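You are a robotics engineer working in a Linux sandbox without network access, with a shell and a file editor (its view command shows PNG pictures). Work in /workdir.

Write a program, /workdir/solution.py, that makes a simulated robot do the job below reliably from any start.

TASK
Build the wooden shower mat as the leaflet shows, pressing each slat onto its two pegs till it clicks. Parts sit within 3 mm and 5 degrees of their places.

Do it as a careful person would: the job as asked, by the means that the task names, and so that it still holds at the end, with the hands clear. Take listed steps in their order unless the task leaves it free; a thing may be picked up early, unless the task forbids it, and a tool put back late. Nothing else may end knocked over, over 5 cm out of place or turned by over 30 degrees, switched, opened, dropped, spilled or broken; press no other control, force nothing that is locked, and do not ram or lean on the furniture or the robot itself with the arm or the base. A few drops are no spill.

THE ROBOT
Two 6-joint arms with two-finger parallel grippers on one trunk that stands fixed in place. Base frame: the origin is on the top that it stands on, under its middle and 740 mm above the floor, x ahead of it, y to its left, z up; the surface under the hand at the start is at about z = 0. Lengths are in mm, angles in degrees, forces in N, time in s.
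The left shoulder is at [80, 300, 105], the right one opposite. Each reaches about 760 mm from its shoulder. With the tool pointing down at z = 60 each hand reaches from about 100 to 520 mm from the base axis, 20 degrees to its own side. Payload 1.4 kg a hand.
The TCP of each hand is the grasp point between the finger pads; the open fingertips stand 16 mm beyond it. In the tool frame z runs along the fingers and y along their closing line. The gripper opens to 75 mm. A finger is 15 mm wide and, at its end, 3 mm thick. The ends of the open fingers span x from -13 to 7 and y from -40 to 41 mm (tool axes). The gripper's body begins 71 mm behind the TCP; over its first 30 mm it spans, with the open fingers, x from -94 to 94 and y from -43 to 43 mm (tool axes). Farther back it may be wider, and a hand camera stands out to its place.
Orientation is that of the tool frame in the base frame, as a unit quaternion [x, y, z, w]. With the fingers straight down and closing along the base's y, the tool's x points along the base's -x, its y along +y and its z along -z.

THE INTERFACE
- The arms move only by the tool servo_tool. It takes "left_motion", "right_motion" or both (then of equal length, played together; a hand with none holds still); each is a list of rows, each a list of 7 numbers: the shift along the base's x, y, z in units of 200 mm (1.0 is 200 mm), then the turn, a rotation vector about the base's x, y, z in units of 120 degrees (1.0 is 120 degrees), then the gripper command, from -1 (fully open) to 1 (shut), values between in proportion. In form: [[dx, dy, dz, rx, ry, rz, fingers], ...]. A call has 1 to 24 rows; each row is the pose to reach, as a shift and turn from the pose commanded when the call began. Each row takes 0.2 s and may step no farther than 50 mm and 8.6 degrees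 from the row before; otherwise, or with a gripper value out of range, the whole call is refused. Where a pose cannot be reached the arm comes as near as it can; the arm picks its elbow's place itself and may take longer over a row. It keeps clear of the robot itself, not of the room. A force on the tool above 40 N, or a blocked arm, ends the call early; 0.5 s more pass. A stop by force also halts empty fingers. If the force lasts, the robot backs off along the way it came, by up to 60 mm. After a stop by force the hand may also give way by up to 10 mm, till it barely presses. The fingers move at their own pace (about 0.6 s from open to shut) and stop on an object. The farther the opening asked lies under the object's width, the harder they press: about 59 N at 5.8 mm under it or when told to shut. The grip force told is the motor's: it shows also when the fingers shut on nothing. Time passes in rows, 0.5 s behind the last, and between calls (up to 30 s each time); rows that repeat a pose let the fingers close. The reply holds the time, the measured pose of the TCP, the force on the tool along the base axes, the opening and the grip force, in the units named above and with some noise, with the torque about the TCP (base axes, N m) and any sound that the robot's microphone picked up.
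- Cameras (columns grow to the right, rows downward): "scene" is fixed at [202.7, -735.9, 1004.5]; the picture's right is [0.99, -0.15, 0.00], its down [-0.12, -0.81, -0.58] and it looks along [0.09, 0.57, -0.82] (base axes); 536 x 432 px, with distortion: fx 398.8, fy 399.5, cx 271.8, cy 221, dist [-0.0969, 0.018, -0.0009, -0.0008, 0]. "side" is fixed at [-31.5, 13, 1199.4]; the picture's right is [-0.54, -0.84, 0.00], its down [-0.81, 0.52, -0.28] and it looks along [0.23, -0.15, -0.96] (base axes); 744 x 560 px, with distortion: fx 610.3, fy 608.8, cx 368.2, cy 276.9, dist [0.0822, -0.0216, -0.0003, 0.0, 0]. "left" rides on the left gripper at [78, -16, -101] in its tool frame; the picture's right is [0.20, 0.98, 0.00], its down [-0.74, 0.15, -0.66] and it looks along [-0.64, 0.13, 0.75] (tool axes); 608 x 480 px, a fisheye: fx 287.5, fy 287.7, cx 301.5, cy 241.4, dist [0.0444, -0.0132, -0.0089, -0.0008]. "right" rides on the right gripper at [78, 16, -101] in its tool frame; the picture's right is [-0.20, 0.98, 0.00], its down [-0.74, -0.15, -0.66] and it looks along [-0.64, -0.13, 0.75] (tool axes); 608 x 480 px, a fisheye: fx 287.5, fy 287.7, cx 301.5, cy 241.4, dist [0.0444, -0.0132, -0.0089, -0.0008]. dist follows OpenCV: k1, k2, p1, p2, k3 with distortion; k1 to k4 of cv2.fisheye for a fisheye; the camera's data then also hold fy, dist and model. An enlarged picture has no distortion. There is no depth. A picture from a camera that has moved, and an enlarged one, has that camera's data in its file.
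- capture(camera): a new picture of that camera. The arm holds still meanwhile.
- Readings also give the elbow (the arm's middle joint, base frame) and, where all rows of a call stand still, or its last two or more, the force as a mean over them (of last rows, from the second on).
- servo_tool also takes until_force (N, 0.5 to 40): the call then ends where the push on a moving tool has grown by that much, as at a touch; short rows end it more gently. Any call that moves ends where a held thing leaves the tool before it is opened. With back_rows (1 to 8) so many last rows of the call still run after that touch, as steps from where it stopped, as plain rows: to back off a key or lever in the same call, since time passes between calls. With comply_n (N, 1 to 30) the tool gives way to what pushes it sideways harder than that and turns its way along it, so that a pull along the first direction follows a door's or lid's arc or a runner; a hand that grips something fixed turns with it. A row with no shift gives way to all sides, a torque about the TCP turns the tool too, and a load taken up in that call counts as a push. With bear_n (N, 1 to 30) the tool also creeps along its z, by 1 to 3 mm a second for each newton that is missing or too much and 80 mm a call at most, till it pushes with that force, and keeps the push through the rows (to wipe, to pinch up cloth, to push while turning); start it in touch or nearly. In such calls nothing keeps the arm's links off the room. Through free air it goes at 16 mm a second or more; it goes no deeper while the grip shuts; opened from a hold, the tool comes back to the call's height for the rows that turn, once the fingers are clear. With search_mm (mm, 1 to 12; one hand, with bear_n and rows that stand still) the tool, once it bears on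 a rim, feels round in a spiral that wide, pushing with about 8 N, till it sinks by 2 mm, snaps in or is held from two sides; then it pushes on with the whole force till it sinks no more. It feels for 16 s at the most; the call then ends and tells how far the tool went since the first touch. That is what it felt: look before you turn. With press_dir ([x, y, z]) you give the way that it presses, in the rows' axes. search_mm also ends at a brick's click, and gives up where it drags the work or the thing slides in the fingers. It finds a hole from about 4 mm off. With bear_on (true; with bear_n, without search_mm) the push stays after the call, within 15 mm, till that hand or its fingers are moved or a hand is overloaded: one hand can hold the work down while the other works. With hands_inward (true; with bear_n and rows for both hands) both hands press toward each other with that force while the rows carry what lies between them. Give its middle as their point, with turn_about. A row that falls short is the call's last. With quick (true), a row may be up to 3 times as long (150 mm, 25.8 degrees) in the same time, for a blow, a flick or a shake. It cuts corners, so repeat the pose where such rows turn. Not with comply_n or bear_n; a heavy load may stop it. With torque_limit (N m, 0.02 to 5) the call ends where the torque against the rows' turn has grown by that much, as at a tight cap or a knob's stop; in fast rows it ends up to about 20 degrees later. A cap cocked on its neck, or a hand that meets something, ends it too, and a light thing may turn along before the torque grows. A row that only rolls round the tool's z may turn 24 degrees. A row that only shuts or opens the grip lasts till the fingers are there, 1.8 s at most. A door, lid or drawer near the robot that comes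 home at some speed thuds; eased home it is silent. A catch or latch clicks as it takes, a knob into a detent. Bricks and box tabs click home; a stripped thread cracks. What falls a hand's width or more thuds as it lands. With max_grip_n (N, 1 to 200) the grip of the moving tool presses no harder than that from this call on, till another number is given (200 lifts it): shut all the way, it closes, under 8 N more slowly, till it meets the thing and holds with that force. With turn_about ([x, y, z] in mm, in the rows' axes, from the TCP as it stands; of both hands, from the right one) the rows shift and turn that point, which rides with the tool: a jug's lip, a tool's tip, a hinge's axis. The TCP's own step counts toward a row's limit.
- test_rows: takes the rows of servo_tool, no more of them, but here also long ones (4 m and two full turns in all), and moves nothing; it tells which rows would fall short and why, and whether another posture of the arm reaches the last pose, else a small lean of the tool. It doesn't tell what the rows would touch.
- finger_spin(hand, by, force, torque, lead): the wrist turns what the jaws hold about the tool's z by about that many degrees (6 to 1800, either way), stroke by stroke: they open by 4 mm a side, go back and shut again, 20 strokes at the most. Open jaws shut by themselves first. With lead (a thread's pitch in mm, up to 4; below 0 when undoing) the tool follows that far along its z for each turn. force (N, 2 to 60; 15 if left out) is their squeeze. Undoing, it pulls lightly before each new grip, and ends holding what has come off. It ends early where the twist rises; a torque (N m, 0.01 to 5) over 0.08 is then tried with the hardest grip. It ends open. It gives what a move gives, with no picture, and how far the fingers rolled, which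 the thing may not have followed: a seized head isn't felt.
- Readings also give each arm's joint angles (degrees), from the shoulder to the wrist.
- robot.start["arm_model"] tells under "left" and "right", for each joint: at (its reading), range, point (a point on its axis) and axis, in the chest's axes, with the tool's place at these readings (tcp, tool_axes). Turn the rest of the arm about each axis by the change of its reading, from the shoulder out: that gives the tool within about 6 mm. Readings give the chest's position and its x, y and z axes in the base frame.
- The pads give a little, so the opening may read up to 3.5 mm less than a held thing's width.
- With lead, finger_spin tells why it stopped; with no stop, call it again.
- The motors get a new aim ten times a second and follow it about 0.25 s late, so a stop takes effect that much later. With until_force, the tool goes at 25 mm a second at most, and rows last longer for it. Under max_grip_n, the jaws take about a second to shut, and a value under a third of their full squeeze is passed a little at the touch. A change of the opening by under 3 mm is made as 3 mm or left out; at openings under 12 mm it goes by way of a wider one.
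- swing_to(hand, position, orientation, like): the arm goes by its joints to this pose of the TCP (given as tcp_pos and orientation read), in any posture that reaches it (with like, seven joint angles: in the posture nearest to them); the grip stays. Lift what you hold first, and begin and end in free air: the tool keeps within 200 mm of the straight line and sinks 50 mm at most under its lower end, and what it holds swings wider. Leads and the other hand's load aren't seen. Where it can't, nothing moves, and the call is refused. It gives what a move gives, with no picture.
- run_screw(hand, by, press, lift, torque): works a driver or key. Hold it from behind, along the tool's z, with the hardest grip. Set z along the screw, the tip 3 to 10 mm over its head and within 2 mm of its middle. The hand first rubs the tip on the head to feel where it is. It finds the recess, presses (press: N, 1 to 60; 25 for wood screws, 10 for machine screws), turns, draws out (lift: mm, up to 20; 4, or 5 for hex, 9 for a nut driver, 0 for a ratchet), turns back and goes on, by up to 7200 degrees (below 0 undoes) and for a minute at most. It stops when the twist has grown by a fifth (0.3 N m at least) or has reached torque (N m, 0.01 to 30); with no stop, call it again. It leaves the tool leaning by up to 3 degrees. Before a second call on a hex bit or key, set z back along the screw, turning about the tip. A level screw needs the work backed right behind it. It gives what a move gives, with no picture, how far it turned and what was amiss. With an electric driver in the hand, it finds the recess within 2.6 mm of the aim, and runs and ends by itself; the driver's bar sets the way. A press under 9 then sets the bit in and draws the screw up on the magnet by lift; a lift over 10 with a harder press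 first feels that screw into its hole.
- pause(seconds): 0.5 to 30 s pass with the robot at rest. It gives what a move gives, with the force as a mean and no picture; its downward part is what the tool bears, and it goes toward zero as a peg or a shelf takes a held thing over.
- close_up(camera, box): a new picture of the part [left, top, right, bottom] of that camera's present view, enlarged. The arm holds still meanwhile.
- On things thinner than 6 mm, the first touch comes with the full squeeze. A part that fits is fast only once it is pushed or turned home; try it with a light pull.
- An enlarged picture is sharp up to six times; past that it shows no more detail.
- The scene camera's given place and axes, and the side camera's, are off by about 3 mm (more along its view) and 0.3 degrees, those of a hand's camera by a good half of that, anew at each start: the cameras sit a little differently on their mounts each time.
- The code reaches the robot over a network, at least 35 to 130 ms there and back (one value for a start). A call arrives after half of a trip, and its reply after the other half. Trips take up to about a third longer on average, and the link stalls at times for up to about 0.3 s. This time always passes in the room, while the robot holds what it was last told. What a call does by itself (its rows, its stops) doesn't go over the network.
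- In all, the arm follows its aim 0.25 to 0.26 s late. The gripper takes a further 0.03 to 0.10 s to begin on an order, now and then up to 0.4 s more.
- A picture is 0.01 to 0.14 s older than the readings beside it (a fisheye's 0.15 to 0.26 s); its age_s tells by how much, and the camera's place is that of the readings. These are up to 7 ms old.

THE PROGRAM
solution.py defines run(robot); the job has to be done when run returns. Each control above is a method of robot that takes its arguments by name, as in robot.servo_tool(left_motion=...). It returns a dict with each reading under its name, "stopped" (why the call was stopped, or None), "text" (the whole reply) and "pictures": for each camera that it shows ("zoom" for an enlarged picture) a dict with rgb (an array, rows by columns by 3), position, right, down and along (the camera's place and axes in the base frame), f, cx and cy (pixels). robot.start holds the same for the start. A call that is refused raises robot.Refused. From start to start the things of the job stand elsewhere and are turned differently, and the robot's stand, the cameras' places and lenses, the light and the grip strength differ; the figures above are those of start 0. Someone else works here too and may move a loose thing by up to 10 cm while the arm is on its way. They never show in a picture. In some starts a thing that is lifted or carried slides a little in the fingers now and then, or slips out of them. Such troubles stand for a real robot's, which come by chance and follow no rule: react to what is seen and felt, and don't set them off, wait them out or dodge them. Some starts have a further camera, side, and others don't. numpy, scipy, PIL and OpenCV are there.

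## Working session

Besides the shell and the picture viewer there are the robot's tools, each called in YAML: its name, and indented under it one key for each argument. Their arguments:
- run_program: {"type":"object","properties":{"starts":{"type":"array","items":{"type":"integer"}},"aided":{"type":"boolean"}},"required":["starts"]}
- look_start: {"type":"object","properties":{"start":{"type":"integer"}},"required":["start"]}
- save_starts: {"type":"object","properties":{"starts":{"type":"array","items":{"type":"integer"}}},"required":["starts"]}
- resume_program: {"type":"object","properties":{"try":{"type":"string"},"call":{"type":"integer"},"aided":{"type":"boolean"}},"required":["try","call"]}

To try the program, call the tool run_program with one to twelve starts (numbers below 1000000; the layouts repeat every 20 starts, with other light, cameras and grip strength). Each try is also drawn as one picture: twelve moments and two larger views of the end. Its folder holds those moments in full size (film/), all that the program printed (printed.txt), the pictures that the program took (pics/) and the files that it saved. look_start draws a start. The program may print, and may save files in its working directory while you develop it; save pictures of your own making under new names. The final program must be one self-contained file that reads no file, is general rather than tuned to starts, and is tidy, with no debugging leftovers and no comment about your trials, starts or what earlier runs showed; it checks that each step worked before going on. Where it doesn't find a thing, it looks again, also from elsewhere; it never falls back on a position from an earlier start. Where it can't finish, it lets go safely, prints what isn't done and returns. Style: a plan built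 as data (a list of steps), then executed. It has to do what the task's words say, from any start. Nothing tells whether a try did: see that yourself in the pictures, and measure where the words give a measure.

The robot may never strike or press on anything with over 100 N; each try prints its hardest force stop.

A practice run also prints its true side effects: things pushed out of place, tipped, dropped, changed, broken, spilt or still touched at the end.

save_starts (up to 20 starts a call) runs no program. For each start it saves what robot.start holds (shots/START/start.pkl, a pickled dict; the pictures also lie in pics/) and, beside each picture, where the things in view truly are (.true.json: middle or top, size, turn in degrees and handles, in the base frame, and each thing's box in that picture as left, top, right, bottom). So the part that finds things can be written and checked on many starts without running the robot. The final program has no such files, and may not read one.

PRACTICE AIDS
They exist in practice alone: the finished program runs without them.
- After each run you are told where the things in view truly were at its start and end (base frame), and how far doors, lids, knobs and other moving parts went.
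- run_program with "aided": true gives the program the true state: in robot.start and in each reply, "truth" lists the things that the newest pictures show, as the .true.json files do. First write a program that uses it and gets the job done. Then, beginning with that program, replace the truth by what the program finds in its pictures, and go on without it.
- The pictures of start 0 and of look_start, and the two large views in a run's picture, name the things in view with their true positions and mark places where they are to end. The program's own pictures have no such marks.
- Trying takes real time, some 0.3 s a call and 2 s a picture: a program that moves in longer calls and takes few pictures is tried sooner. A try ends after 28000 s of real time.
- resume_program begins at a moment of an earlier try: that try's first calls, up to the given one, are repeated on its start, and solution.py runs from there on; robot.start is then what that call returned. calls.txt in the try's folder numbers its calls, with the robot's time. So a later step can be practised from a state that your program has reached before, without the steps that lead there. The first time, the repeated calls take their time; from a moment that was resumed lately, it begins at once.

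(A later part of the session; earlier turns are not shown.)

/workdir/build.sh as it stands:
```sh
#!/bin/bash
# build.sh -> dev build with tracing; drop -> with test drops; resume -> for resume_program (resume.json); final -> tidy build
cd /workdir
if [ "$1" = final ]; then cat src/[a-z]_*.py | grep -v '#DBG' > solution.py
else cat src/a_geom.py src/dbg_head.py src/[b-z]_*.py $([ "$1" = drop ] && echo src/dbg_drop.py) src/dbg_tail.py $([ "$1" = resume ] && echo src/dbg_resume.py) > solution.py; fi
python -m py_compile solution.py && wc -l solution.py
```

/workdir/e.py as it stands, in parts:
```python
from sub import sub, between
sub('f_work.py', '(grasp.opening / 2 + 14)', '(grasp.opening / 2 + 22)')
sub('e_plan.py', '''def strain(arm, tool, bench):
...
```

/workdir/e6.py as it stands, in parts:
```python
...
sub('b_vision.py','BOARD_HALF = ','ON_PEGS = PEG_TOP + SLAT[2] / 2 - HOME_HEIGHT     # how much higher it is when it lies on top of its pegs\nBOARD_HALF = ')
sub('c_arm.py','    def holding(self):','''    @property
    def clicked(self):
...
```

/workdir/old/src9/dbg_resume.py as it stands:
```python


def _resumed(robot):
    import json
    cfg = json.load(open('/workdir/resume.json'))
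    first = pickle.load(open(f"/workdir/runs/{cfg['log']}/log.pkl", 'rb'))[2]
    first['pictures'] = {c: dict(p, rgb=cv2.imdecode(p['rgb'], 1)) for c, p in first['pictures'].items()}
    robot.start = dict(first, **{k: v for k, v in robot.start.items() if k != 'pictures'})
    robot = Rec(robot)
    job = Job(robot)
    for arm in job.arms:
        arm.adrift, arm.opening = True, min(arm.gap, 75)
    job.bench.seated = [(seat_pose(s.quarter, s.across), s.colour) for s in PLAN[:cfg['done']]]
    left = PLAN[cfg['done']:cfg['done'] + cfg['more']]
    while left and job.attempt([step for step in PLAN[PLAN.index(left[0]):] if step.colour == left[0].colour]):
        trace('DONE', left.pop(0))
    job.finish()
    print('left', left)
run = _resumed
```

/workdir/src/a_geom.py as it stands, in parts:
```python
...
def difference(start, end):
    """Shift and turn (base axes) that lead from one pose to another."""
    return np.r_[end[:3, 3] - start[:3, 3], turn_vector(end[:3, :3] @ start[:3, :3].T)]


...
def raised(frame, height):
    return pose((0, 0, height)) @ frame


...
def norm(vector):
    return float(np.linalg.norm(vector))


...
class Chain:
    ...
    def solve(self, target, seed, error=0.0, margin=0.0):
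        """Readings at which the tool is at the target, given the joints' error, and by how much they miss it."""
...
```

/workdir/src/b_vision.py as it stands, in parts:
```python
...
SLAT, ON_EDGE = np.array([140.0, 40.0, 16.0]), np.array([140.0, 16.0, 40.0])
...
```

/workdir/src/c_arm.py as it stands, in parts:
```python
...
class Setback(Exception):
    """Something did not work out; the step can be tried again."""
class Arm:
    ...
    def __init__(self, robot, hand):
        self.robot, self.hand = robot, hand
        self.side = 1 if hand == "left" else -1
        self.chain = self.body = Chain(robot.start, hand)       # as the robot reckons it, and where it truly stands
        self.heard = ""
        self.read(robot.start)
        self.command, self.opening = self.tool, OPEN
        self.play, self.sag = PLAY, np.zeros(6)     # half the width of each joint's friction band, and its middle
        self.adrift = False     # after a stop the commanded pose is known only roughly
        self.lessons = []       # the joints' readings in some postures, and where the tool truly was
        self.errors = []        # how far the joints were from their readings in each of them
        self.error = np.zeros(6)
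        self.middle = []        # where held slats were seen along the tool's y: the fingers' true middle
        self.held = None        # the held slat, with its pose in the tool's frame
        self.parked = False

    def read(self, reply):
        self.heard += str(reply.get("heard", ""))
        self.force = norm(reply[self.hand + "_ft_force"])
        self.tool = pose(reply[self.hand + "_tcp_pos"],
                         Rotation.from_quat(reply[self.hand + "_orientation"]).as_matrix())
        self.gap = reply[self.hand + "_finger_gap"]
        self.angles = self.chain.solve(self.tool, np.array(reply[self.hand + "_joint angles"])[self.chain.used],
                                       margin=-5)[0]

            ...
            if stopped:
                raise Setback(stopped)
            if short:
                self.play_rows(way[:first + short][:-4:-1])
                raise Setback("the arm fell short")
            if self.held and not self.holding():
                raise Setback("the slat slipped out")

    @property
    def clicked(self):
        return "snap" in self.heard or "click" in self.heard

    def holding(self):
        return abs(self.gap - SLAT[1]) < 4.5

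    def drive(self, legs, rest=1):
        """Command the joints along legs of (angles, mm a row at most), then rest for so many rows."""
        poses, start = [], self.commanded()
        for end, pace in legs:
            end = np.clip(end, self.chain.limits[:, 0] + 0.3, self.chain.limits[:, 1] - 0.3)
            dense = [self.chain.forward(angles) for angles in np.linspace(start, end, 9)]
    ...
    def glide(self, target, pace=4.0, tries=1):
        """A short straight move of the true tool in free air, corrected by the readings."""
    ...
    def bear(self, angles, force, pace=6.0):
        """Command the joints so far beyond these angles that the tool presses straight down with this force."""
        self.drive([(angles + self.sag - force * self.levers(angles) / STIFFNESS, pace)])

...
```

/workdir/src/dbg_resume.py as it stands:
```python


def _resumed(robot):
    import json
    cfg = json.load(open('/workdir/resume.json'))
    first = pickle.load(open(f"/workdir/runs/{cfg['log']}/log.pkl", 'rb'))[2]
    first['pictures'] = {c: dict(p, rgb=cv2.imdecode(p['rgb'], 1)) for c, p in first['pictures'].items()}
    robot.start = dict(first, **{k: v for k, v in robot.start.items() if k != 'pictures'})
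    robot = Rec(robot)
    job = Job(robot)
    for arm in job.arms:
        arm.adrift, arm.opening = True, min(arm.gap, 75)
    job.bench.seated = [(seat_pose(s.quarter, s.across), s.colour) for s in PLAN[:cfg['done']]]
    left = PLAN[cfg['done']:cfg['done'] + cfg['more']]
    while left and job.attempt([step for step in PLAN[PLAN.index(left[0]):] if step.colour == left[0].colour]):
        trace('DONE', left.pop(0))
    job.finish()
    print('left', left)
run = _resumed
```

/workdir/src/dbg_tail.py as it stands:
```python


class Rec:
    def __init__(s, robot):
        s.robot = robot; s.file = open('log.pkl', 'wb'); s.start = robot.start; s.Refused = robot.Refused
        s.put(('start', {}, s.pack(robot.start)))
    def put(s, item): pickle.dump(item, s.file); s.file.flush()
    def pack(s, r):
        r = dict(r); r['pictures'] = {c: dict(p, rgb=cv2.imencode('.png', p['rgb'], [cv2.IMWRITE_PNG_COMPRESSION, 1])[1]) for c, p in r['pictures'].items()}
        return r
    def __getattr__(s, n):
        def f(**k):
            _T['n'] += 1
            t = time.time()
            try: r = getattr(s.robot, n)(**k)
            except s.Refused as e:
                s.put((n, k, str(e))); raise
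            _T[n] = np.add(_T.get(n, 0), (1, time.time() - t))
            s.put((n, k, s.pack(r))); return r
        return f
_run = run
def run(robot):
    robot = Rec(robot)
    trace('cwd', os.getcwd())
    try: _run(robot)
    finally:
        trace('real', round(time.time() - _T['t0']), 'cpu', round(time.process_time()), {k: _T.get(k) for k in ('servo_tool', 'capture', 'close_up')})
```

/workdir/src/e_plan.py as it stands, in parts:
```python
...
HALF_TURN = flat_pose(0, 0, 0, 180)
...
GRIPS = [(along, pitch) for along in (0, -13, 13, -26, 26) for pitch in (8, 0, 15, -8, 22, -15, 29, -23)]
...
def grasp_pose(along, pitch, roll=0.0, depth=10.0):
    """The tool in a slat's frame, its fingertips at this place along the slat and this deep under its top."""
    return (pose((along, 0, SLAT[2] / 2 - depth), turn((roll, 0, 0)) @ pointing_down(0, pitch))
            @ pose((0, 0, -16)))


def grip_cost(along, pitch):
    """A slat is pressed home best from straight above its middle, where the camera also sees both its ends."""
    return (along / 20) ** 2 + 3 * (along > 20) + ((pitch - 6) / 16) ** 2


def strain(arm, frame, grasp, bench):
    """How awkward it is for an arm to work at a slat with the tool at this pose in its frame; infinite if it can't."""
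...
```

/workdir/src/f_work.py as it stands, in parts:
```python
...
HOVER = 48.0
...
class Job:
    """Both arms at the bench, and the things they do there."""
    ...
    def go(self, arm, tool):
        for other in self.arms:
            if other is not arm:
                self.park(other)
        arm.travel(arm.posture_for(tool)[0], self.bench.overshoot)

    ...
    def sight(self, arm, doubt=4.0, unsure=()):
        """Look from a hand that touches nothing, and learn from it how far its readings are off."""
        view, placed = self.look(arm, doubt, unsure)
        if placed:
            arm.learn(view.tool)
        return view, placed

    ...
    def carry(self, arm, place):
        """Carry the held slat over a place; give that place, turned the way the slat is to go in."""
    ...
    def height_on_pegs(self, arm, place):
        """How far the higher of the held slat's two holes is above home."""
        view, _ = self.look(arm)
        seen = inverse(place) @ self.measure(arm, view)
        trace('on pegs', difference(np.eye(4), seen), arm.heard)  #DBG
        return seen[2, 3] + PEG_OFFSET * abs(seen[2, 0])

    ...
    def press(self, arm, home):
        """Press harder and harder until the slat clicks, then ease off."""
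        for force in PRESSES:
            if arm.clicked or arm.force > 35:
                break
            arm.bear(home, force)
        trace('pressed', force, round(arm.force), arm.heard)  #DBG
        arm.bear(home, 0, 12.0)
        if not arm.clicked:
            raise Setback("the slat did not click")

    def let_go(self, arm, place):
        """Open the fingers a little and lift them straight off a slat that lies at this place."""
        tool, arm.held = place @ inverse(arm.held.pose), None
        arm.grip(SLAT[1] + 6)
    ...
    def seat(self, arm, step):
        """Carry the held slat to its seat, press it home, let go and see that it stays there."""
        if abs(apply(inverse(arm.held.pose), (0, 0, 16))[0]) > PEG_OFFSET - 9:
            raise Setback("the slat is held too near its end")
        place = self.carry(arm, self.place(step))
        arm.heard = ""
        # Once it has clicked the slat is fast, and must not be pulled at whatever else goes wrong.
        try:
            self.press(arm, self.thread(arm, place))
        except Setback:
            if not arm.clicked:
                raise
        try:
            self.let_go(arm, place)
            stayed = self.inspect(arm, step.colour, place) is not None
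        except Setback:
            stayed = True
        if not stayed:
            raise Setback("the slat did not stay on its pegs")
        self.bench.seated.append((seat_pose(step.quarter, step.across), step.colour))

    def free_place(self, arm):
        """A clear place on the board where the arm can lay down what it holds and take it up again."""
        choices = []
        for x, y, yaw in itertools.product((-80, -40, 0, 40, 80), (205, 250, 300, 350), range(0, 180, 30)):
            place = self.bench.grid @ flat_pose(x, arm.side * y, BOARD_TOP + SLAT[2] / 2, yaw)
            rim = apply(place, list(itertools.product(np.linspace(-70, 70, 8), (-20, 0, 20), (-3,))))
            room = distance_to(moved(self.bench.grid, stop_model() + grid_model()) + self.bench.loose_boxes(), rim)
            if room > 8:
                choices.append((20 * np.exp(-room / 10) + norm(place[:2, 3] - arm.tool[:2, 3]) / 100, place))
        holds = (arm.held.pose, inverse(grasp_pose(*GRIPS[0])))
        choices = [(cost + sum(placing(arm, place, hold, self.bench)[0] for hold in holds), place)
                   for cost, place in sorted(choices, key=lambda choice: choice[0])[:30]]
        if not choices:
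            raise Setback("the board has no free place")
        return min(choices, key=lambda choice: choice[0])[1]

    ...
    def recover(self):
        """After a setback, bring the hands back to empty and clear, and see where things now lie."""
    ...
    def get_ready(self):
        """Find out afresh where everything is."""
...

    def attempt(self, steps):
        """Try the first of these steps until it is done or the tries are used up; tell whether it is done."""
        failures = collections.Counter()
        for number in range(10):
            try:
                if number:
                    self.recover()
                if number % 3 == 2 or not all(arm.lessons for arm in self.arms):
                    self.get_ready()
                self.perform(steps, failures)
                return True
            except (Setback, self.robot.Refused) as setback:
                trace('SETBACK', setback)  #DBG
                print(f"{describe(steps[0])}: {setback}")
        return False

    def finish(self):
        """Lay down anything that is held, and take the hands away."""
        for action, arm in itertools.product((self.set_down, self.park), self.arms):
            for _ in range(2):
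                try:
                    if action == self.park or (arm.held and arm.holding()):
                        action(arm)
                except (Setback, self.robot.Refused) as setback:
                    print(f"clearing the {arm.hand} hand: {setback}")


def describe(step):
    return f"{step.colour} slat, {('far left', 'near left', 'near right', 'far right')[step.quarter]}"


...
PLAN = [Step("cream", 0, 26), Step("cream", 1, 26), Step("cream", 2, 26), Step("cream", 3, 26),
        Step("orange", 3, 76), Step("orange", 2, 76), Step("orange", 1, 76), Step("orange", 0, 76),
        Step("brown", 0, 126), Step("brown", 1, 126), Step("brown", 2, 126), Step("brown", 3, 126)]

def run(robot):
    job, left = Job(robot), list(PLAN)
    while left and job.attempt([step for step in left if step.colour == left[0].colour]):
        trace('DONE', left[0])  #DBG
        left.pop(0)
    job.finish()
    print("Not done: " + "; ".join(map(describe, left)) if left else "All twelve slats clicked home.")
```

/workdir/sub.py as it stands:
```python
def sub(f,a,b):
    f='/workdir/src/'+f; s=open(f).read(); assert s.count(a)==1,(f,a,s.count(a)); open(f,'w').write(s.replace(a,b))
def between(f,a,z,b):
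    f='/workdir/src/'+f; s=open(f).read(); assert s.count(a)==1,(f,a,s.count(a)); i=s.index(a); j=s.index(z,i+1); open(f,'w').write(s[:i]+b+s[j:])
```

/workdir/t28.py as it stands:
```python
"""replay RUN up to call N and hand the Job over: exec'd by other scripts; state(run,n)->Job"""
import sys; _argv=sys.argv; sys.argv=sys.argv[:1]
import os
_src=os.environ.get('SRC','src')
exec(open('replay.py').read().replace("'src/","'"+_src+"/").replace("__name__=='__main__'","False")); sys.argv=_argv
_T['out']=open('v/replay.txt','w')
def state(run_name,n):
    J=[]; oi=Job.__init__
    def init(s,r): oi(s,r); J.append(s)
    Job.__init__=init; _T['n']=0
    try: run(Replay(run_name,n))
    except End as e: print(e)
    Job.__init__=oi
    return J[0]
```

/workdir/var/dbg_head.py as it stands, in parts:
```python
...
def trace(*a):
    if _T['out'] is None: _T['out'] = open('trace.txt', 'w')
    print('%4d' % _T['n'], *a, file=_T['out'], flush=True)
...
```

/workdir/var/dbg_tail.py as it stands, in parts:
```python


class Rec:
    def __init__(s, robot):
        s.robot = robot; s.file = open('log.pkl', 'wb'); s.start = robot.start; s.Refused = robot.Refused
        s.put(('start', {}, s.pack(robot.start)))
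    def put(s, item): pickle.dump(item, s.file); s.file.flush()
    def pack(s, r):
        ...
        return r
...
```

```bash
cd /workdir && cat sub.py && python - <<'E'
from sub import sub, between
sub('c_arm.py','''        self.heard = ""
        self.read(robot.start)
''','''        self.clicked = False    # whether a click was heard since this was last cleared
        self.clicks = 0         # how many more slats it has heard click home than pop loose
        self.read(robot.start)
''')
sub('c_arm.py','''    def read(self, reply):
        self.heard += str(reply.get("heard", ""))
''','''    def listen(self, reply):
        sounds = str(reply.get("heard", ""))
        clicks = len(re.findall("snap|click", sounds))
        self.clicked = self.clicked or clicks > 0
        self.clicks += clicks - sounds.count("pop")

    def read(self, reply):
        self.listen(reply)
''')
sub('c_arm.py','''    @property
    def clicked(self):
        return "snap" in self.heard or "click" in self.heard

''','')
sub('c_arm.py','''        self.heard += str(reply.get("heard", ""))
        view =''','''        self.listen(reply)
        view =''')
sub('f_work.py',"difference(np.eye(4), seen), arm.heard)","difference(np.eye(4), seen), arm.clicked * 'snap')")
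sub('f_work.py',"round(arm.force), arm.heard)","round(arm.force), arm.clicked * 'snap')")
sub('f_work.py','''        arm.bear(home, 0, 12.0)
        if not arm.clicked:
            raise Setback("the slat did not click")
''','''        arm.bear(home, 0, 12.0)
''')
sub('f_work.py','''            raise Setback("the slat is held too near its end")
        place = self.carry(arm, self.place(step))
        arm.heard = ""
''','''            raise Setback("the slat is held too near its end")
        if arm.gap > SLAT[1] + 0.3:
            raise Setback("the slat sits askew in the fingers")
        place = self.carry(arm, self.place(step))
        arm.clicked = False
''')
sub('f_work.py','''            if not arm.clicked:
                raise
        try:
''','''            if not arm.clicked:
                raise
        if not arm.clicked:
            raise Setback("the slat did not click")
        try:
''')
sub('f_work.py','''    def free_place(self, arm):
''','''    def press_again(self, place):
        """Press with the fingertips on a slat that lies in its seat."""
        ways = itertools.product(self.arms, (place, place @ HALF_TURN), GRIPS)
        arm, end, grip = min(ways, key=lambda way: grip_cost(*way[2])
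                             + strain(*way[:2], grasp_pose(*way[2], depth=0), self.bench))
        tool = end @ grasp_pose(*grip, depth=0)
        trace('press again', arm.hand, grip, place[:3, 3])  #DBG
        self.go(arm, raised(tool, HOVER))
        arm.grip(14)
        for height, doubt, pace in ((24, 10, 5.0), (10, 4, 4.0), (0, 4, 2.0)):
            if not self.sight(arm, doubt)[1]:
                raise Setback("the hand's camera did not find the grid")
            arm.glide(raised(tool, height), pace)
        arm.clicked = False
        self.press(arm, arm.body.solve(tool, arm.angles, arm.error, 1.0)[0])
        arm.glide(raised(tool, HOVER), 8.0)

    def free_place(self, arm):
''')
sub('f_work.py','''    def finish(self):
''','''    def popped(self):
        """How many of the seated slats were heard to pop loose, and not to click again."""
        return max(len(self.bench.seated) - sum(arm.clicks for arm in self.arms), 0)

    def secure(self):
        """While a slat is loose on its pegs, press on one after the other, from the last one seated outward."""
        seats = [seat for seat, _ in self.bench.seated]
        for seat in sorted(seats, key=lambda seat: norm(seat[:3, 3] - seats[-1][:3, 3])):
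            for number in range(3 if self.popped() else 0):
                try:
                    if number or any(arm.adrift for arm in self.arms):
                        self.recover()
                    self.press_again(self.bench.grid @ seat)
                    break
                except (Setback, self.robot.Refused) as setback:
                    trace('SETBACK', setback)  #DBG
                    print(f"pressing a loose slat home: {setback}")

    def finish(self):
''')
between('f_work.py','def run(robot):','All twelve slats clicked home.")','''XXRUN''')
E
tail -12 src/f_work.py
```

```text
def sub(f,a,b):
    f='/workdir/src/'+f; s=open(f).read(); assert s.count(a)==1,(f,a,s.count(a)); open(f,'w').write(s.replace(a,b))
def between(f,a,z,b):
    f='/workdir/src/'+f; s=open(f).read(); assert s.count(a)==1,(f,a,s.count(a)); i=s.index(a); j=s.index(z,i+1); open(f,'w').write(s[:i]+b+s[j:])

def describe(step):
    return f"{step.colour} slat, {('far left', 'near left', 'near right', 'far right')[step.quarter]}"


# The leaflet's steps: in each quarter of the grid, from its middle outward, a cream, an orange and a brown slat.
PLAN = [Step("cream", 0, 26), Step("cream", 1, 26), Step("cream", 2, 26), Step("cream", 3, 26),
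        Step("orange", 3, 76), Step("orange", 2, 76), Step("orange", 1, 76), Step("orange", 0, 76),
        Step("brown", 0, 126), Step("brown", 1, 126), Step("brown", 2, 126), Step("brown", 3, 126)]


XXRUNAll twelve slats clicked home.")
```

```bash
cd /workdir && python - <<'E'
from sub import sub, between
between('f_work.py','    def attempt(self, steps):','    def finish(self):','''    def attempt(self, title, tries, action, *arguments):
        """Try an action until it succeeds or the tries are used up; tell whether it succeeded."""
        for number in range(tries):
            try:
                if number or any(arm.adrift for arm in self.arms):
                    self.recover()
                if number % 3 == 2 or not all(arm.lessons for arm in self.arms):
                    self.get_ready()
                action(*arguments)
                return True
            except (Setback, self.robot.Refused) as setback:
                trace('SETBACK', setback)  #DBG
                print(f"{title}: {setback}")
        return False

    def popped(self):
        """How many of the seated slats were heard to pop loose, and not to click again."""
        return max(len(self.bench.seated) - sum(arm.clicks for arm in self.arms), 0)

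    def secure(self):
        """While a slat is loose on its pegs, press on one after the other, from the last one seated outward."""
        seats = [seat for seat, _ in self.bench.seated]
        for seat in sorted(seats, key=lambda seat: norm(seat[:3, 3] - seats[-1][:3, 3])):
            if self.popped():
                self.attempt("pressing a slat again", 3, self.press_again, self.bench.grid @ seat)

''')
s=open('src/f_work.py').read()
s=s[:s.index('XXRUN')]+'''def run(robot):
    job, left = Job(robot), list(PLAN)
    while left:
        alike = [step for step in left if step.colour == left[0].colour]
        if not job.attempt(describe(left[0]), 10, job.perform, alike, collections.Counter()):
            break
        trace('DONE', left[0])  #DBG
        left.pop(0)
        job.secure()
    job.finish()
    undone = [describe(step) for step in left] + ["a slat that popped loose on its pegs"] * job.popped()
    print("Not done: " + "; ".join(undone) if undone else "All twelve slats clicked home.")
'''
open('src/f_work.py','w').write(s)
between('dbg_resume.py',"    left = PLAN[cfg['done']","    job.finish()","""    job.arms[0].clicks, job.arms[1].clicks = cfg['done'] - cfg.get('popped', 0), 0
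    left = PLAN[cfg['done']:cfg['done'] + cfg['more']]
    if job.popped(): job.secure(); trace('secured', job.popped())
    while left and job.attempt(describe(left[0]), 10, job.perform, [step for step in PLAN[PLAN.index(left[0]):] if step.colour == left[0].colour], collections.Counter()):
        trace('DONE', left.pop(0))
        job.secure()
""")
sub('dbg_resume.py',"print('left', left)","print('left', left, 'popped', job.popped())")
E
grep -n "attempt" t20.py replay.py t28.py | head; sed -n 216,224p runs/022_start300/calls.txt | cut -c1-150; sed -n 333,340p runs/013_start32/calls.txt | cut -c1-150
echo '{"log":"022_start300","done":6,"more":0,"popped":1}' > resume.json; ./build.sh resume
```

```text
t20.py:44:    print(J.attempt(PLAN[k:4]),_T['n'])
216 399.8 s servo_tool
217 401.6 s servo_tool
218 402.5 s servo_tool
219 408.5 s servo_tool
220 411.5 s servo_tool
221 413.2 s servo_tool
222 417.3 s servo_tool
223 417.4 s capture
224 421.5 s servo_tool
333 531.5 s servo_tool
334 533.1 s servo_tool
335 534.9 s servo_tool
336 536.5 s servo_tool
337 536.5 s capture
338 541.4 s servo_tool
339 541.4 s capture
340 543.9 s servo_tool
1732 solution.py
```

resume_program:
  try: "022_start300"
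  call: 218

```text
start 300: the program crashed; ended at 403 s after 0 calls; force stops 1, the hardest at 43 N; side effects: none; picture: runs/023_start300/film.png
truly, at the start (base frame, mm): cream slat middle [252.0, 167.0, 20.0], turned -14.0 degrees; cream slat middle [290.0, -336.0, 20.0], turned 0.0 degrees; cream slat middle [460.0, 378.0, 20.0], turned 31.0 degrees; cream slat middle [453.0, -260.0, 20.0], turned 0.0 degrees; orange slat middle [248.0, 352.0, 20.0], turned -131.0 degrees; orange slat middle [220.0, -240.0, 20.0], turned 171.0 degrees; orange slat middle [498.0, 277.0, 20.0], turned -178.0 degrees; orange slat middle [519.0, -506.0, 14.0], turned 30.0 degrees; brown slat middle [290.0, 246.0, 20.0], turned 0.0 degrees; brown slat middle [213.0, -481.0, 18.0], turned 173.0 degrees; brown slat middle [453.0, 170.0, 20.0], turned 0.0 degrees; brown slat middle [429.0, -370.0, 20.0], turned -105.0 degrees; drainage grid middle [370.0, -45.0, 20.0], turned -90.0 degrees; shower mat kit board middle [370.0, -45.0, 10.0], turned -90.0 degrees; leaflet middle [642.0, -65.0, 133.0], turned -90.0 degrees; hand grip middle [585.0, 315.0, -242.0], turned 0.0 degrees
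truly, at the end (base frame, mm): cream slat middle [344.0, 31.0, 27.0], turned -90.0 degrees; cream slat middle [294.0, -71.0, 27.0], turned 0.0 degrees; cream slat middle [446.0, -19.0, 27.0], turned 0.0 degrees; cream slat middle [396.0, -121.0, 27.0], turned 90.0 degrees; orange slat middle [248.0, 352.0, 20.0], turned -131.0 degrees; orange slat middle [446.0, -121.0, 27.0], turned 90.0 degrees; orange slat middle [498.0, 277.0, 20.0], turned -178.0 degrees; orange slat middle [294.0, -122.0, 28.0], turned 0.0 degrees; brown slat middle [290.0, 246.0, 20.0], turned 0.0 degrees; brown slat middle [213.0, -482.0, 18.0], turned 174.0 degrees; brown slat middle [453.0, 170.0, 20.0], turned 0.0 degrees; brown slat middle [429.0, -370.0, 20.0], turned -105.0 degrees; drainage grid middle [370.0, -45.0, 20.0], turned -90.0 degrees; shower mat kit board middle [370.0, -45.0, 10.0], turned -90.0 degrees; leaflet middle [642.0, -65.0, 133.0], turned -90.0 degrees; tape dispenser kit board middle [530.0, -45.0, -264.0], turned -90.0 degrees
Traceback (most recent call last):
  File "solution.py", line 1726, in _resumed
    if job.popped(): job.secure(); trace('secured', job.popped())
                     ~~~~~~~~~~^^
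  File "solution.py", line 1649, in secure
    self.attempt("pressing a slat again", 3, self.press_again, self.bench.grid @ seat)
                                                               ~~~~~~~~~~~~~~~~^~~~~~
ValueError: matmul: Input operand 0 does not have enough dimensions (has 0, gufunc core with signature (n?,k),(k,m?)->(n?,m?) requires 1)
```

```bash
cd /workdir && python - <<'E'
from sub import sub
sub('dbg_resume.py',"if job.popped(): job.secure()","if job.popped(): job.attempt('ready', 3, lambda: None); job.secure()")
E
./build.sh resume
```

```text
1732 solution.py
```

resume_program:
  try: "022_start300"
  call: 218

```text
start 300: the program ran to its end; ended at 494 s after 43 calls; force stops 1, the hardest at 43 N; side effects: none; picture: runs/024_start300/film.png
truly, at the start (base frame, mm): cream slat middle [252.0, 167.0, 20.0], turned -14.0 degrees; cream slat middle [290.0, -336.0, 20.0], turned 0.0 degrees; cream slat middle [460.0, 378.0, 20.0], turned 31.0 degrees; cream slat middle [453.0, -260.0, 20.0], turned 0.0 degrees; orange slat middle [248.0, 352.0, 20.0], turned -131.0 degrees; orange slat middle [220.0, -240.0, 20.0], turned 171.0 degrees; orange slat middle [498.0, 277.0, 20.0], turned -178.0 degrees; orange slat middle [519.0, -506.0, 14.0], turned 30.0 degrees; brown slat middle [290.0, 246.0, 20.0], turned 0.0 degrees; brown slat middle [213.0, -481.0, 18.0], turned 173.0 degrees; brown slat middle [453.0, 170.0, 20.0], turned 0.0 degrees; brown slat middle [429.0, -370.0, 20.0], turned -105.0 degrees; drainage grid middle [370.0, -45.0, 20.0], turned -90.0 degrees; shower mat kit board middle [370.0, -45.0, 10.0], turned -90.0 degrees; leaflet middle [642.0, -65.0, 133.0], turned -90.0 degrees; hand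 grip middle [585.0, 315.0, -242.0], turned 0.0 degrees
truly, at the end (base frame, mm): cream slat middle [344.0, 31.0, 27.0], turned -90.0 degrees; cream slat middle [294.0, -71.0, 27.0], turned 0.0 degrees; cream slat middle [446.0, -19.0, 27.0], turned 0.0 degrees; cream slat middle [396.0, -121.0, 27.0], turned 90.0 degrees; orange slat middle [248.0, 352.0, 20.0], turned -131.0 degrees; orange slat middle [446.0, -121.0, 27.0], turned 90.0 degrees; orange slat middle [498.0, 277.0, 20.0], turned -178.0 degrees; orange slat middle [294.0, -121.0, 27.0], turned 0.0 degrees; brown slat middle [290.0, 246.0, 20.0], turned 0.0 degrees; brown slat middle [213.0, -482.0, 18.0], turned 174.0 degrees; brown slat middle [453.0, 170.0, 20.0], turned 0.0 degrees; brown slat middle [429.0, -370.0, 20.0], turned -105.0 degrees; tape strip middle [439.0, 810.0, 97.0], its own corners [[417.0, 797.0, 124.0], [438.0, 785.0, 124.0], [460.0, 822.0, 69.0], [439.0, 834.0, 69.0]], 73% lying open
left [] popped 0
```

```bash
cd /workdir && cut -c1-200 runs/024_start300/trace.txt | tail -42; echo '{"log":"013_start32","done":9,"more":0,"popped":1}' > resume.json
```

```text
  14   loose b 429,-374,20 y75 t1 e397 | b 453,166,19 y1 t2 e158 | b 289,242,18 y180 t0 e197 | o 497,273,19 y2 t3 e183 | o 248,348,18 y49 t1 e175
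  14   loose b 429,-374,20 y75 t1 e397 | b 453,166,19 y1 t2 e158 | b 289,242,18 y180 t0 e197 | o 497,273,19 y2 t3 e183 | o 248,348,18 y49 t1 e175
  14   on top brown b 429,-374,20 y75 t1 e397 | b 453,166,19 y1 t2 e158 | b 289,242,18 y180 t0 e197 | o 497,273,19 y2 t3 e183 | o 248,348,18 y49 t1 e175
  14   on top brown b 212,-487,19 y175 t29 e114 | b 429,-374,20 y75 t1 e397 | b 453,166,19 y1 t2 e158 | b 289,242,18 y180 t0 e197 | o 497,273,19 y2 t3 e183 | o 248,348,18 y49 t1 e175
  15   send left 24 cmd-q [ 0.2  1.1 -0.7 -1.2  0.9  0.8] F [-9.5, 1.4, -4.8] gap 46.2  ['stops so far: 1, the hardest at 43 N']
  16   send left 10 cmd-q [ 0.2  1.1 -0.6 -1.   1.   1.2] F [-7.4, 8.1, -3.9] gap 46.2  ['stops so far: 1, the hardest at 43 N']
  17   send left 3 cmd-q [ 0.5  1.3 -1.2  1.1  1.2  1.2] F [-7.5, 8.3, -4.9] gap 46.2  ['stops so far: 1, the hardest at 43 N']
  18   send left 4 cmd-q [-0.5 -1.7  1.4 -1.5 -1.2 -1. ] F [7.0, -6.9, 3.0] gap 46.2  ['stops so far: 1, the hardest at 43 N']
  18   felt [-0.  -0.2  0.1 -0.2 -0.   0.1]
  19   look left c19 1451 0.83 [ 3.   3.9 -4.9  3.   1.3  1.3] spread [0.2 0.1 0.2 0.  0.1 0. ] 
  20   send left 24 cmd-q [-0.4 -0.9  0.9  0.7 -0.9 -1.3] F [6.6, 3.8, 3.3] gap 46.2  ['stops so far: 1, the hardest at 43 N']
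  21   send left 10 cmd-q [-0.3 -0.8  0.5  1.  -0.8 -1. ] F [3.6, 6.8, 1.9] gap 46.2  ['stops so far: 1, the hardest at 43 N']
  22   send left 5 cmd-q [-0.1 -0.1 -0.   0.1 -0.1 -0.1] F [0.8, -0.2, -0.3] gap 46.2  ['stops so far: 1, the hardest at 43 N']
  23   send right 24 cmd-q [-0.1  1.5 -2.6 -0.2 -0.3 -1.2] F [-7.1, -1.9, -2.9] gap 42.3  ['stops so far: 1, the hardest at 43 N']
  24   send right 6 cmd-q [-0.1  1.  -2.1 -0.2 -0.1 -1.5] F [-7.2, -5.1, -2.5] gap 42.3  ['stops so far: 1, the hardest at 43 N']
  25   send right 2 cmd-q [-0.3  0.8 -2.1  2.1  0.1  0.3] F [-5.8, -6.4, -3.4] gap 42.3  ['stops so far: 1, the hardest at 43 N']
  26   send right 3 cmd-q [-1.1 -1.4 -0.1 -0.4 -2.2 -1.7] F [6.0, 4.6, 3.6] gap 42.3  ['stops so far: 1, the hardest at 43 N']
  26   felt [-0.7 -0.3 -1.1  0.8 -1.1 -0.7]
  27   look right c27 1462 0.93 [-1.1 -7.6 -2.4 -1.3  1.1  0.4] spread [0.2 0.1 0.2 0.  0.1 0. ] 
  27 press again right (0, 8) [ 293.7 -125.4   26.8]
  28   send right 11 cmd-q [ 0.6 -1.   0.9 -1.2  0.8  1.2] F [7.8, 3.0, 2.9] gap 42.3  ['stops so far: 1, the hardest at 43 N']
  29   send right 5 cmd-q [ 0.1 -0.1  0.  -0.   0.1 -0. ] F [3.1, 1.4, 0.6] gap 14.4  ['stops so far: 1, the hardest at 43 N']
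  30   look right c30 1733 0.96 [ 0.6 -0.4 -0.9  0.2 -0.1 -0.1] spread [0.1 0.1 0.1 0.  0.1 0. ] 
  31   send right 8 cmd-q [-0.1  1.4  0.9 -1.4 -1.2 -0.2] F [-1.2, 0.0, 4.2] gap 14.4  ['stops so far: 1, the hardest at 43 N']
  31     step [ 0.   1.1  4.4 -5.3 -0.8  0. ] short [-0.   0.  -0.1 -0.3 -0.3 -0. ] miss [-0.9 -1.2 -0.   0.3  0.5 -0.1] sag [ 0.   0.  -0.  -0.1 -0.1  0. ] play [0.4 1.4 0.9 1.2 1.  0.8]
  32   look right c32 1500 0.95 [ 0.7 -1.   0.8 -0.2 -0.1 -0. ] spread [0.1 0.1 0.1 0.  0.1 0. ] 
  33   send right 7 cmd-q [ 0.1  1.5  0.7 -1.1 -0.9 -0.1] F [-0.3, -0.3, 4.0] gap 14.4  ['stops so far: 1, the hardest at 43 N']
  33     step [ 0.   0.8  2.6 -3.6 -0.5  0. ] short [ 0.   0.1 -0.2  0.2  0.2 -0. ] miss [-0.2 -0.  -0.4  0.9  0.5 -0.1] sag [ 0.   0.1 -0.1 -0.  -0.1  0. ] play [0.4 1.4 0.9 1.1 0.9 0.8]
  34   look right c34 1367 0.94 [-0.2  0.1  0.1 -0.  -0.   0.1] spread [0.1 0.1 0.1 0.  0.1 0. ] 
  35   send right 8 cmd-q [ 0.1  1.8 -0.1 -0.9  0.9  0. ] F [-2.4, -2.1, 3.1] gap 14.4  ['stops so far: 1, the hardest at 43 N']
  35     step [ 0.   1.9  0.  -0.5  0.2  0. ] short [ 0.   0.3 -0.   0.2 -0.   0. ] miss [ 1.3  0.3  1.5  0.2  1.2 -0.1] sag [ 0.   0.1 -0.1  0.1 -0.1  0. ] play [0.4 1.5 0.9 1.1 0.9 0.8]
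  36   send right 5 cmd-q [ 0.2  1.9  2.6 -1.2  1.5  0.3] F [5.6, 3.6, 13.4] gap 14.4  ['stops so far: 1, the hardest at 43 N']
  37   send right 3 cmd-q [ 0.2  2.6  3.2 -1.2  1.8  0.3] F [4.7, 2.1, 16.7] gap 14.4  ['stops so far: 1, the hardest at 43 N']
  38   send right 3 cmd-q [ 0.1  3.5  3.5 -1.   2.   0.2] F [3.7, 1.2, 18.1] gap 14.4  ['heard: snap', 'stops so far: 1, the hardest at 43 N']
  38 pressed 24 19 snap
  39   send right 5 cmd-q [ 0.2 -0.   0.3 -0.2  0.8  0.3] F [4.7, 3.3, 3.4] gap 14.4  ['stops so far: 1, the hardest at 43 N']
  40   send right 9 cmd-q [ 0.2 -1.1 -1.1  1.3  1.   0.2] F [1.6, -0.8, -4.9] gap 14.4  ['stops so far: 1, the hardest at 43 N']
  40     step [ 0.  -2.2 -8.4 10.6  0.4  0. ] short [ 0.   0.3 -0.2  0.2  0.2  0. ] miss [ 0.7 -0.6  0.7  0.6  0.   0.1] sag [ 0.   0.3 -0.1  0.1  0.   0. ] play [0.4 1.4 0.9 1.1 1.  0.8]
  40 secured 0
  41   send right 24 cmd-q [-1.  -1.  -1.1  1.5 -1.4 -1.4] F [2.4, -0.2, -2.7] gap 14.4  ['stops so far: 1, the hardest at 43 N']
  42   send right 8 cmd-q [-0.6 -0.9 -0.8  1.4 -0.8 -1.1] F [2.5, -3.0, -2.6] gap 14.4  ['stops so far: 1, the hardest at 43 N']
  43   send right 5 cmd-q [-0.3  0.2 -0.3  0.4 -0.1 -0.1] F [-0.9, 1.3, -0.4] gap 14.4  ['stops so far: 1, the hardest at 43 N']
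```

resume_program:
  try: "013_start32"
  call: 336

```text
start 32: the program ran to its end; ended at 663 s after 63 calls; force stops 0; side effects: none; picture: runs/025_start32/film.png
truly, at the start (base frame, mm): cream slat middle [240.0, 220.0, 20.0], turned 0.0 degrees; cream slat middle [240.0, -286.0, 20.0], turned 0.0 degrees; cream slat middle [403.0, 372.0, 20.0], turned 0.0 degrees; cream slat middle [403.0, -210.0, 20.0], turned 0.0 degrees; orange slat middle [237.0, 401.0, 20.0], turned -83.0 degrees; orange slat middle [240.0, -210.0, 20.0], turned 0.0 degrees; orange slat middle [403.0, 296.0, 20.0], turned 0.0 degrees; orange slat middle [411.0, -436.0, 18.0], turned 73.0 degrees; brown slat middle [389.0, 444.0, 17.0], turned 0.0 degrees; brown slat middle [288.0, -408.0, 20.0], turned -90.0 degrees; brown slat middle [403.0, 220.0, 20.0], turned 0.0 degrees; brown slat middle [430.0, -297.0, 20.0], turned 1.0 degrees; drainage grid middle [320.0, 5.0, 20.0], turned -90.0 degrees; shower mat kit board middle [320.0, 5.0, 10.0], turned -90.0 degrees; leaflet middle [590.0, 5.0, 133.0], turned -90.0 degrees
truly, at the end (base frame, mm): cream slat middle [293.0, 82.0, 27.0], turned -90.0 degrees; cream slat middle [243.0, -20.0, 27.0], turned 0.0 degrees; cream slat middle [395.0, 32.0, 27.0], turned 0.0 degrees; cream slat middle [345.0, -70.0, 27.0], turned 90.0 degrees; orange slat middle [243.0, 82.0, 27.0], turned 90.0 degrees; orange slat middle [243.0, -70.0, 27.0], turned 0.0 degrees; orange slat middle [395.0, 82.0, 27.0], turned 0.0 degrees; orange slat middle [395.0, -70.0, 27.0], turned -90.0 degrees; brown slat middle [389.0, 444.0, 16.0], turned 0.0 degrees; brown slat middle [288.0, -408.0, 20.0], turned -90.0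 degrees; brown slat middle [395.0, 132.0, 27.0], turned 1.0 degrees; brown slat middle [430.0, -297.0, 20.0], turned 1.0 degrees
left [] popped 0
```

```bash
cd /workdir && grep -E "press again|pressed|secured|SETBACK" runs/025_start32/trace.txt | cut -c1-160; ./tr.sh 022_start300 | tail -5; awk '$1>=428 && $1<=490' runs/022_start300/trace.txt | grep -E "steer|on pegs|held" | cut -c1-160
```

```text
  26 press again left (0, 8) [396.4 133.4  26.8]
  47 pressed 44 36 
  49 press again left (0, 8) [396.4  83.4  26.8]
  58 pressed 16 14 snap
  60 secured 0
290 l(0,8)58 ag 1.3 0.3 P(1,0,1) F16 11 snap I(0.94,1.1,4.2) bro 0
323 l(0,0)58 ag 2.9 0.6 P(0,-0,3) F28 22 snap I(0.95,0.2,-1.5) bro 1
363 r(0,0)58 ag 2.0 1.9 1.6 2.2 P(-0,-1,1) F28 19 snap I(0.94,0.9,0.3) bro 2
413 r(0,15)58 agg 3.9 4.6 0.9 P(2,-3,8) 0.8 1.3 0.6 0.8 P(-0,0,1) F20 14 snap I(1.0,1.2,-0.5) bro 3
 483 real 1302 cpu 119 {'servo_tool': array([357. , 846.2]), 'capture': array([120. , 151.4]), 'close_up': array([6., 5.])}
 429   held 123 0.88 [ 0.2  0.3  0.8 -0.6  0.9 -0.1] still 0.88
 431   held 117 0.9 [-0.1  0.5 -0.8 -0.3  0.3  0.4] still 0.9
 438   held 129 0.96 [-0.2  0.1 -0.6 -0.4 -1.4 -0.2] still 0.96
 438 steer 14 [-1.6 -3.6 -6.  -0.3 -0.9  0.2]
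 443   held 122 0.85 [ 0.1 -0.3  0.2 -0.5  0.1  0.4] still 0.85
 443 steer 14 [ 4.6  0.1 -6.   0.3 -1.7 -0.6]
 448   held 133 0.94 [-0.2  0.7  0.3 -0.6  0.2 -0.1] still 0.94
 448 steer 14 [ 0.5 -0.7 -1.1  0.  -1.  -0.1]
 450   held 134 0.99 [ 0.1 -0.5 -0.6 -0.1  0.   0.1] still 0.99
 450 on pegs [ 2.3 -3.4  8.5  0.6 -0.1 -0.3] 
 456   held 110 0.98 [-0.1 -0.  -0.1 -0.4 -0.3  0. ] still 0.98
 456 steer 14 [  0.6   0.5 -10.1   0.5  -0.9   0. ]
 461   held 121 0.98 [-0.1 -0.1  0.1 -0.4  0.4  0.1] still 0.98
 461 steer 14 [ 0.9  1.  -9.5  0.2 -0.7 -0. ]
 466   held 131 0.92 [-0.4  0.1 -0.5 -0.2 -0.9 -0.2] still 0.92
 466 steer 14 [  0.4   0.5 -10.4   0.6  -0.8   0.3]
 471   held 131 0.93 [ 0.1  0.1  0.1 -0.1  0.  -0. ] still 0.93
 471 steer 14 [  0.5   0.6 -10.7   0.6  -0.9   0.1]
 473   held 137 0.96 [ 0.  -0.2  0.3 -0.1  0.5  0.2] still 0.96
 473 on pegs [-0.4  0.1  0.6  1.6  0.4 -0.2] 
```

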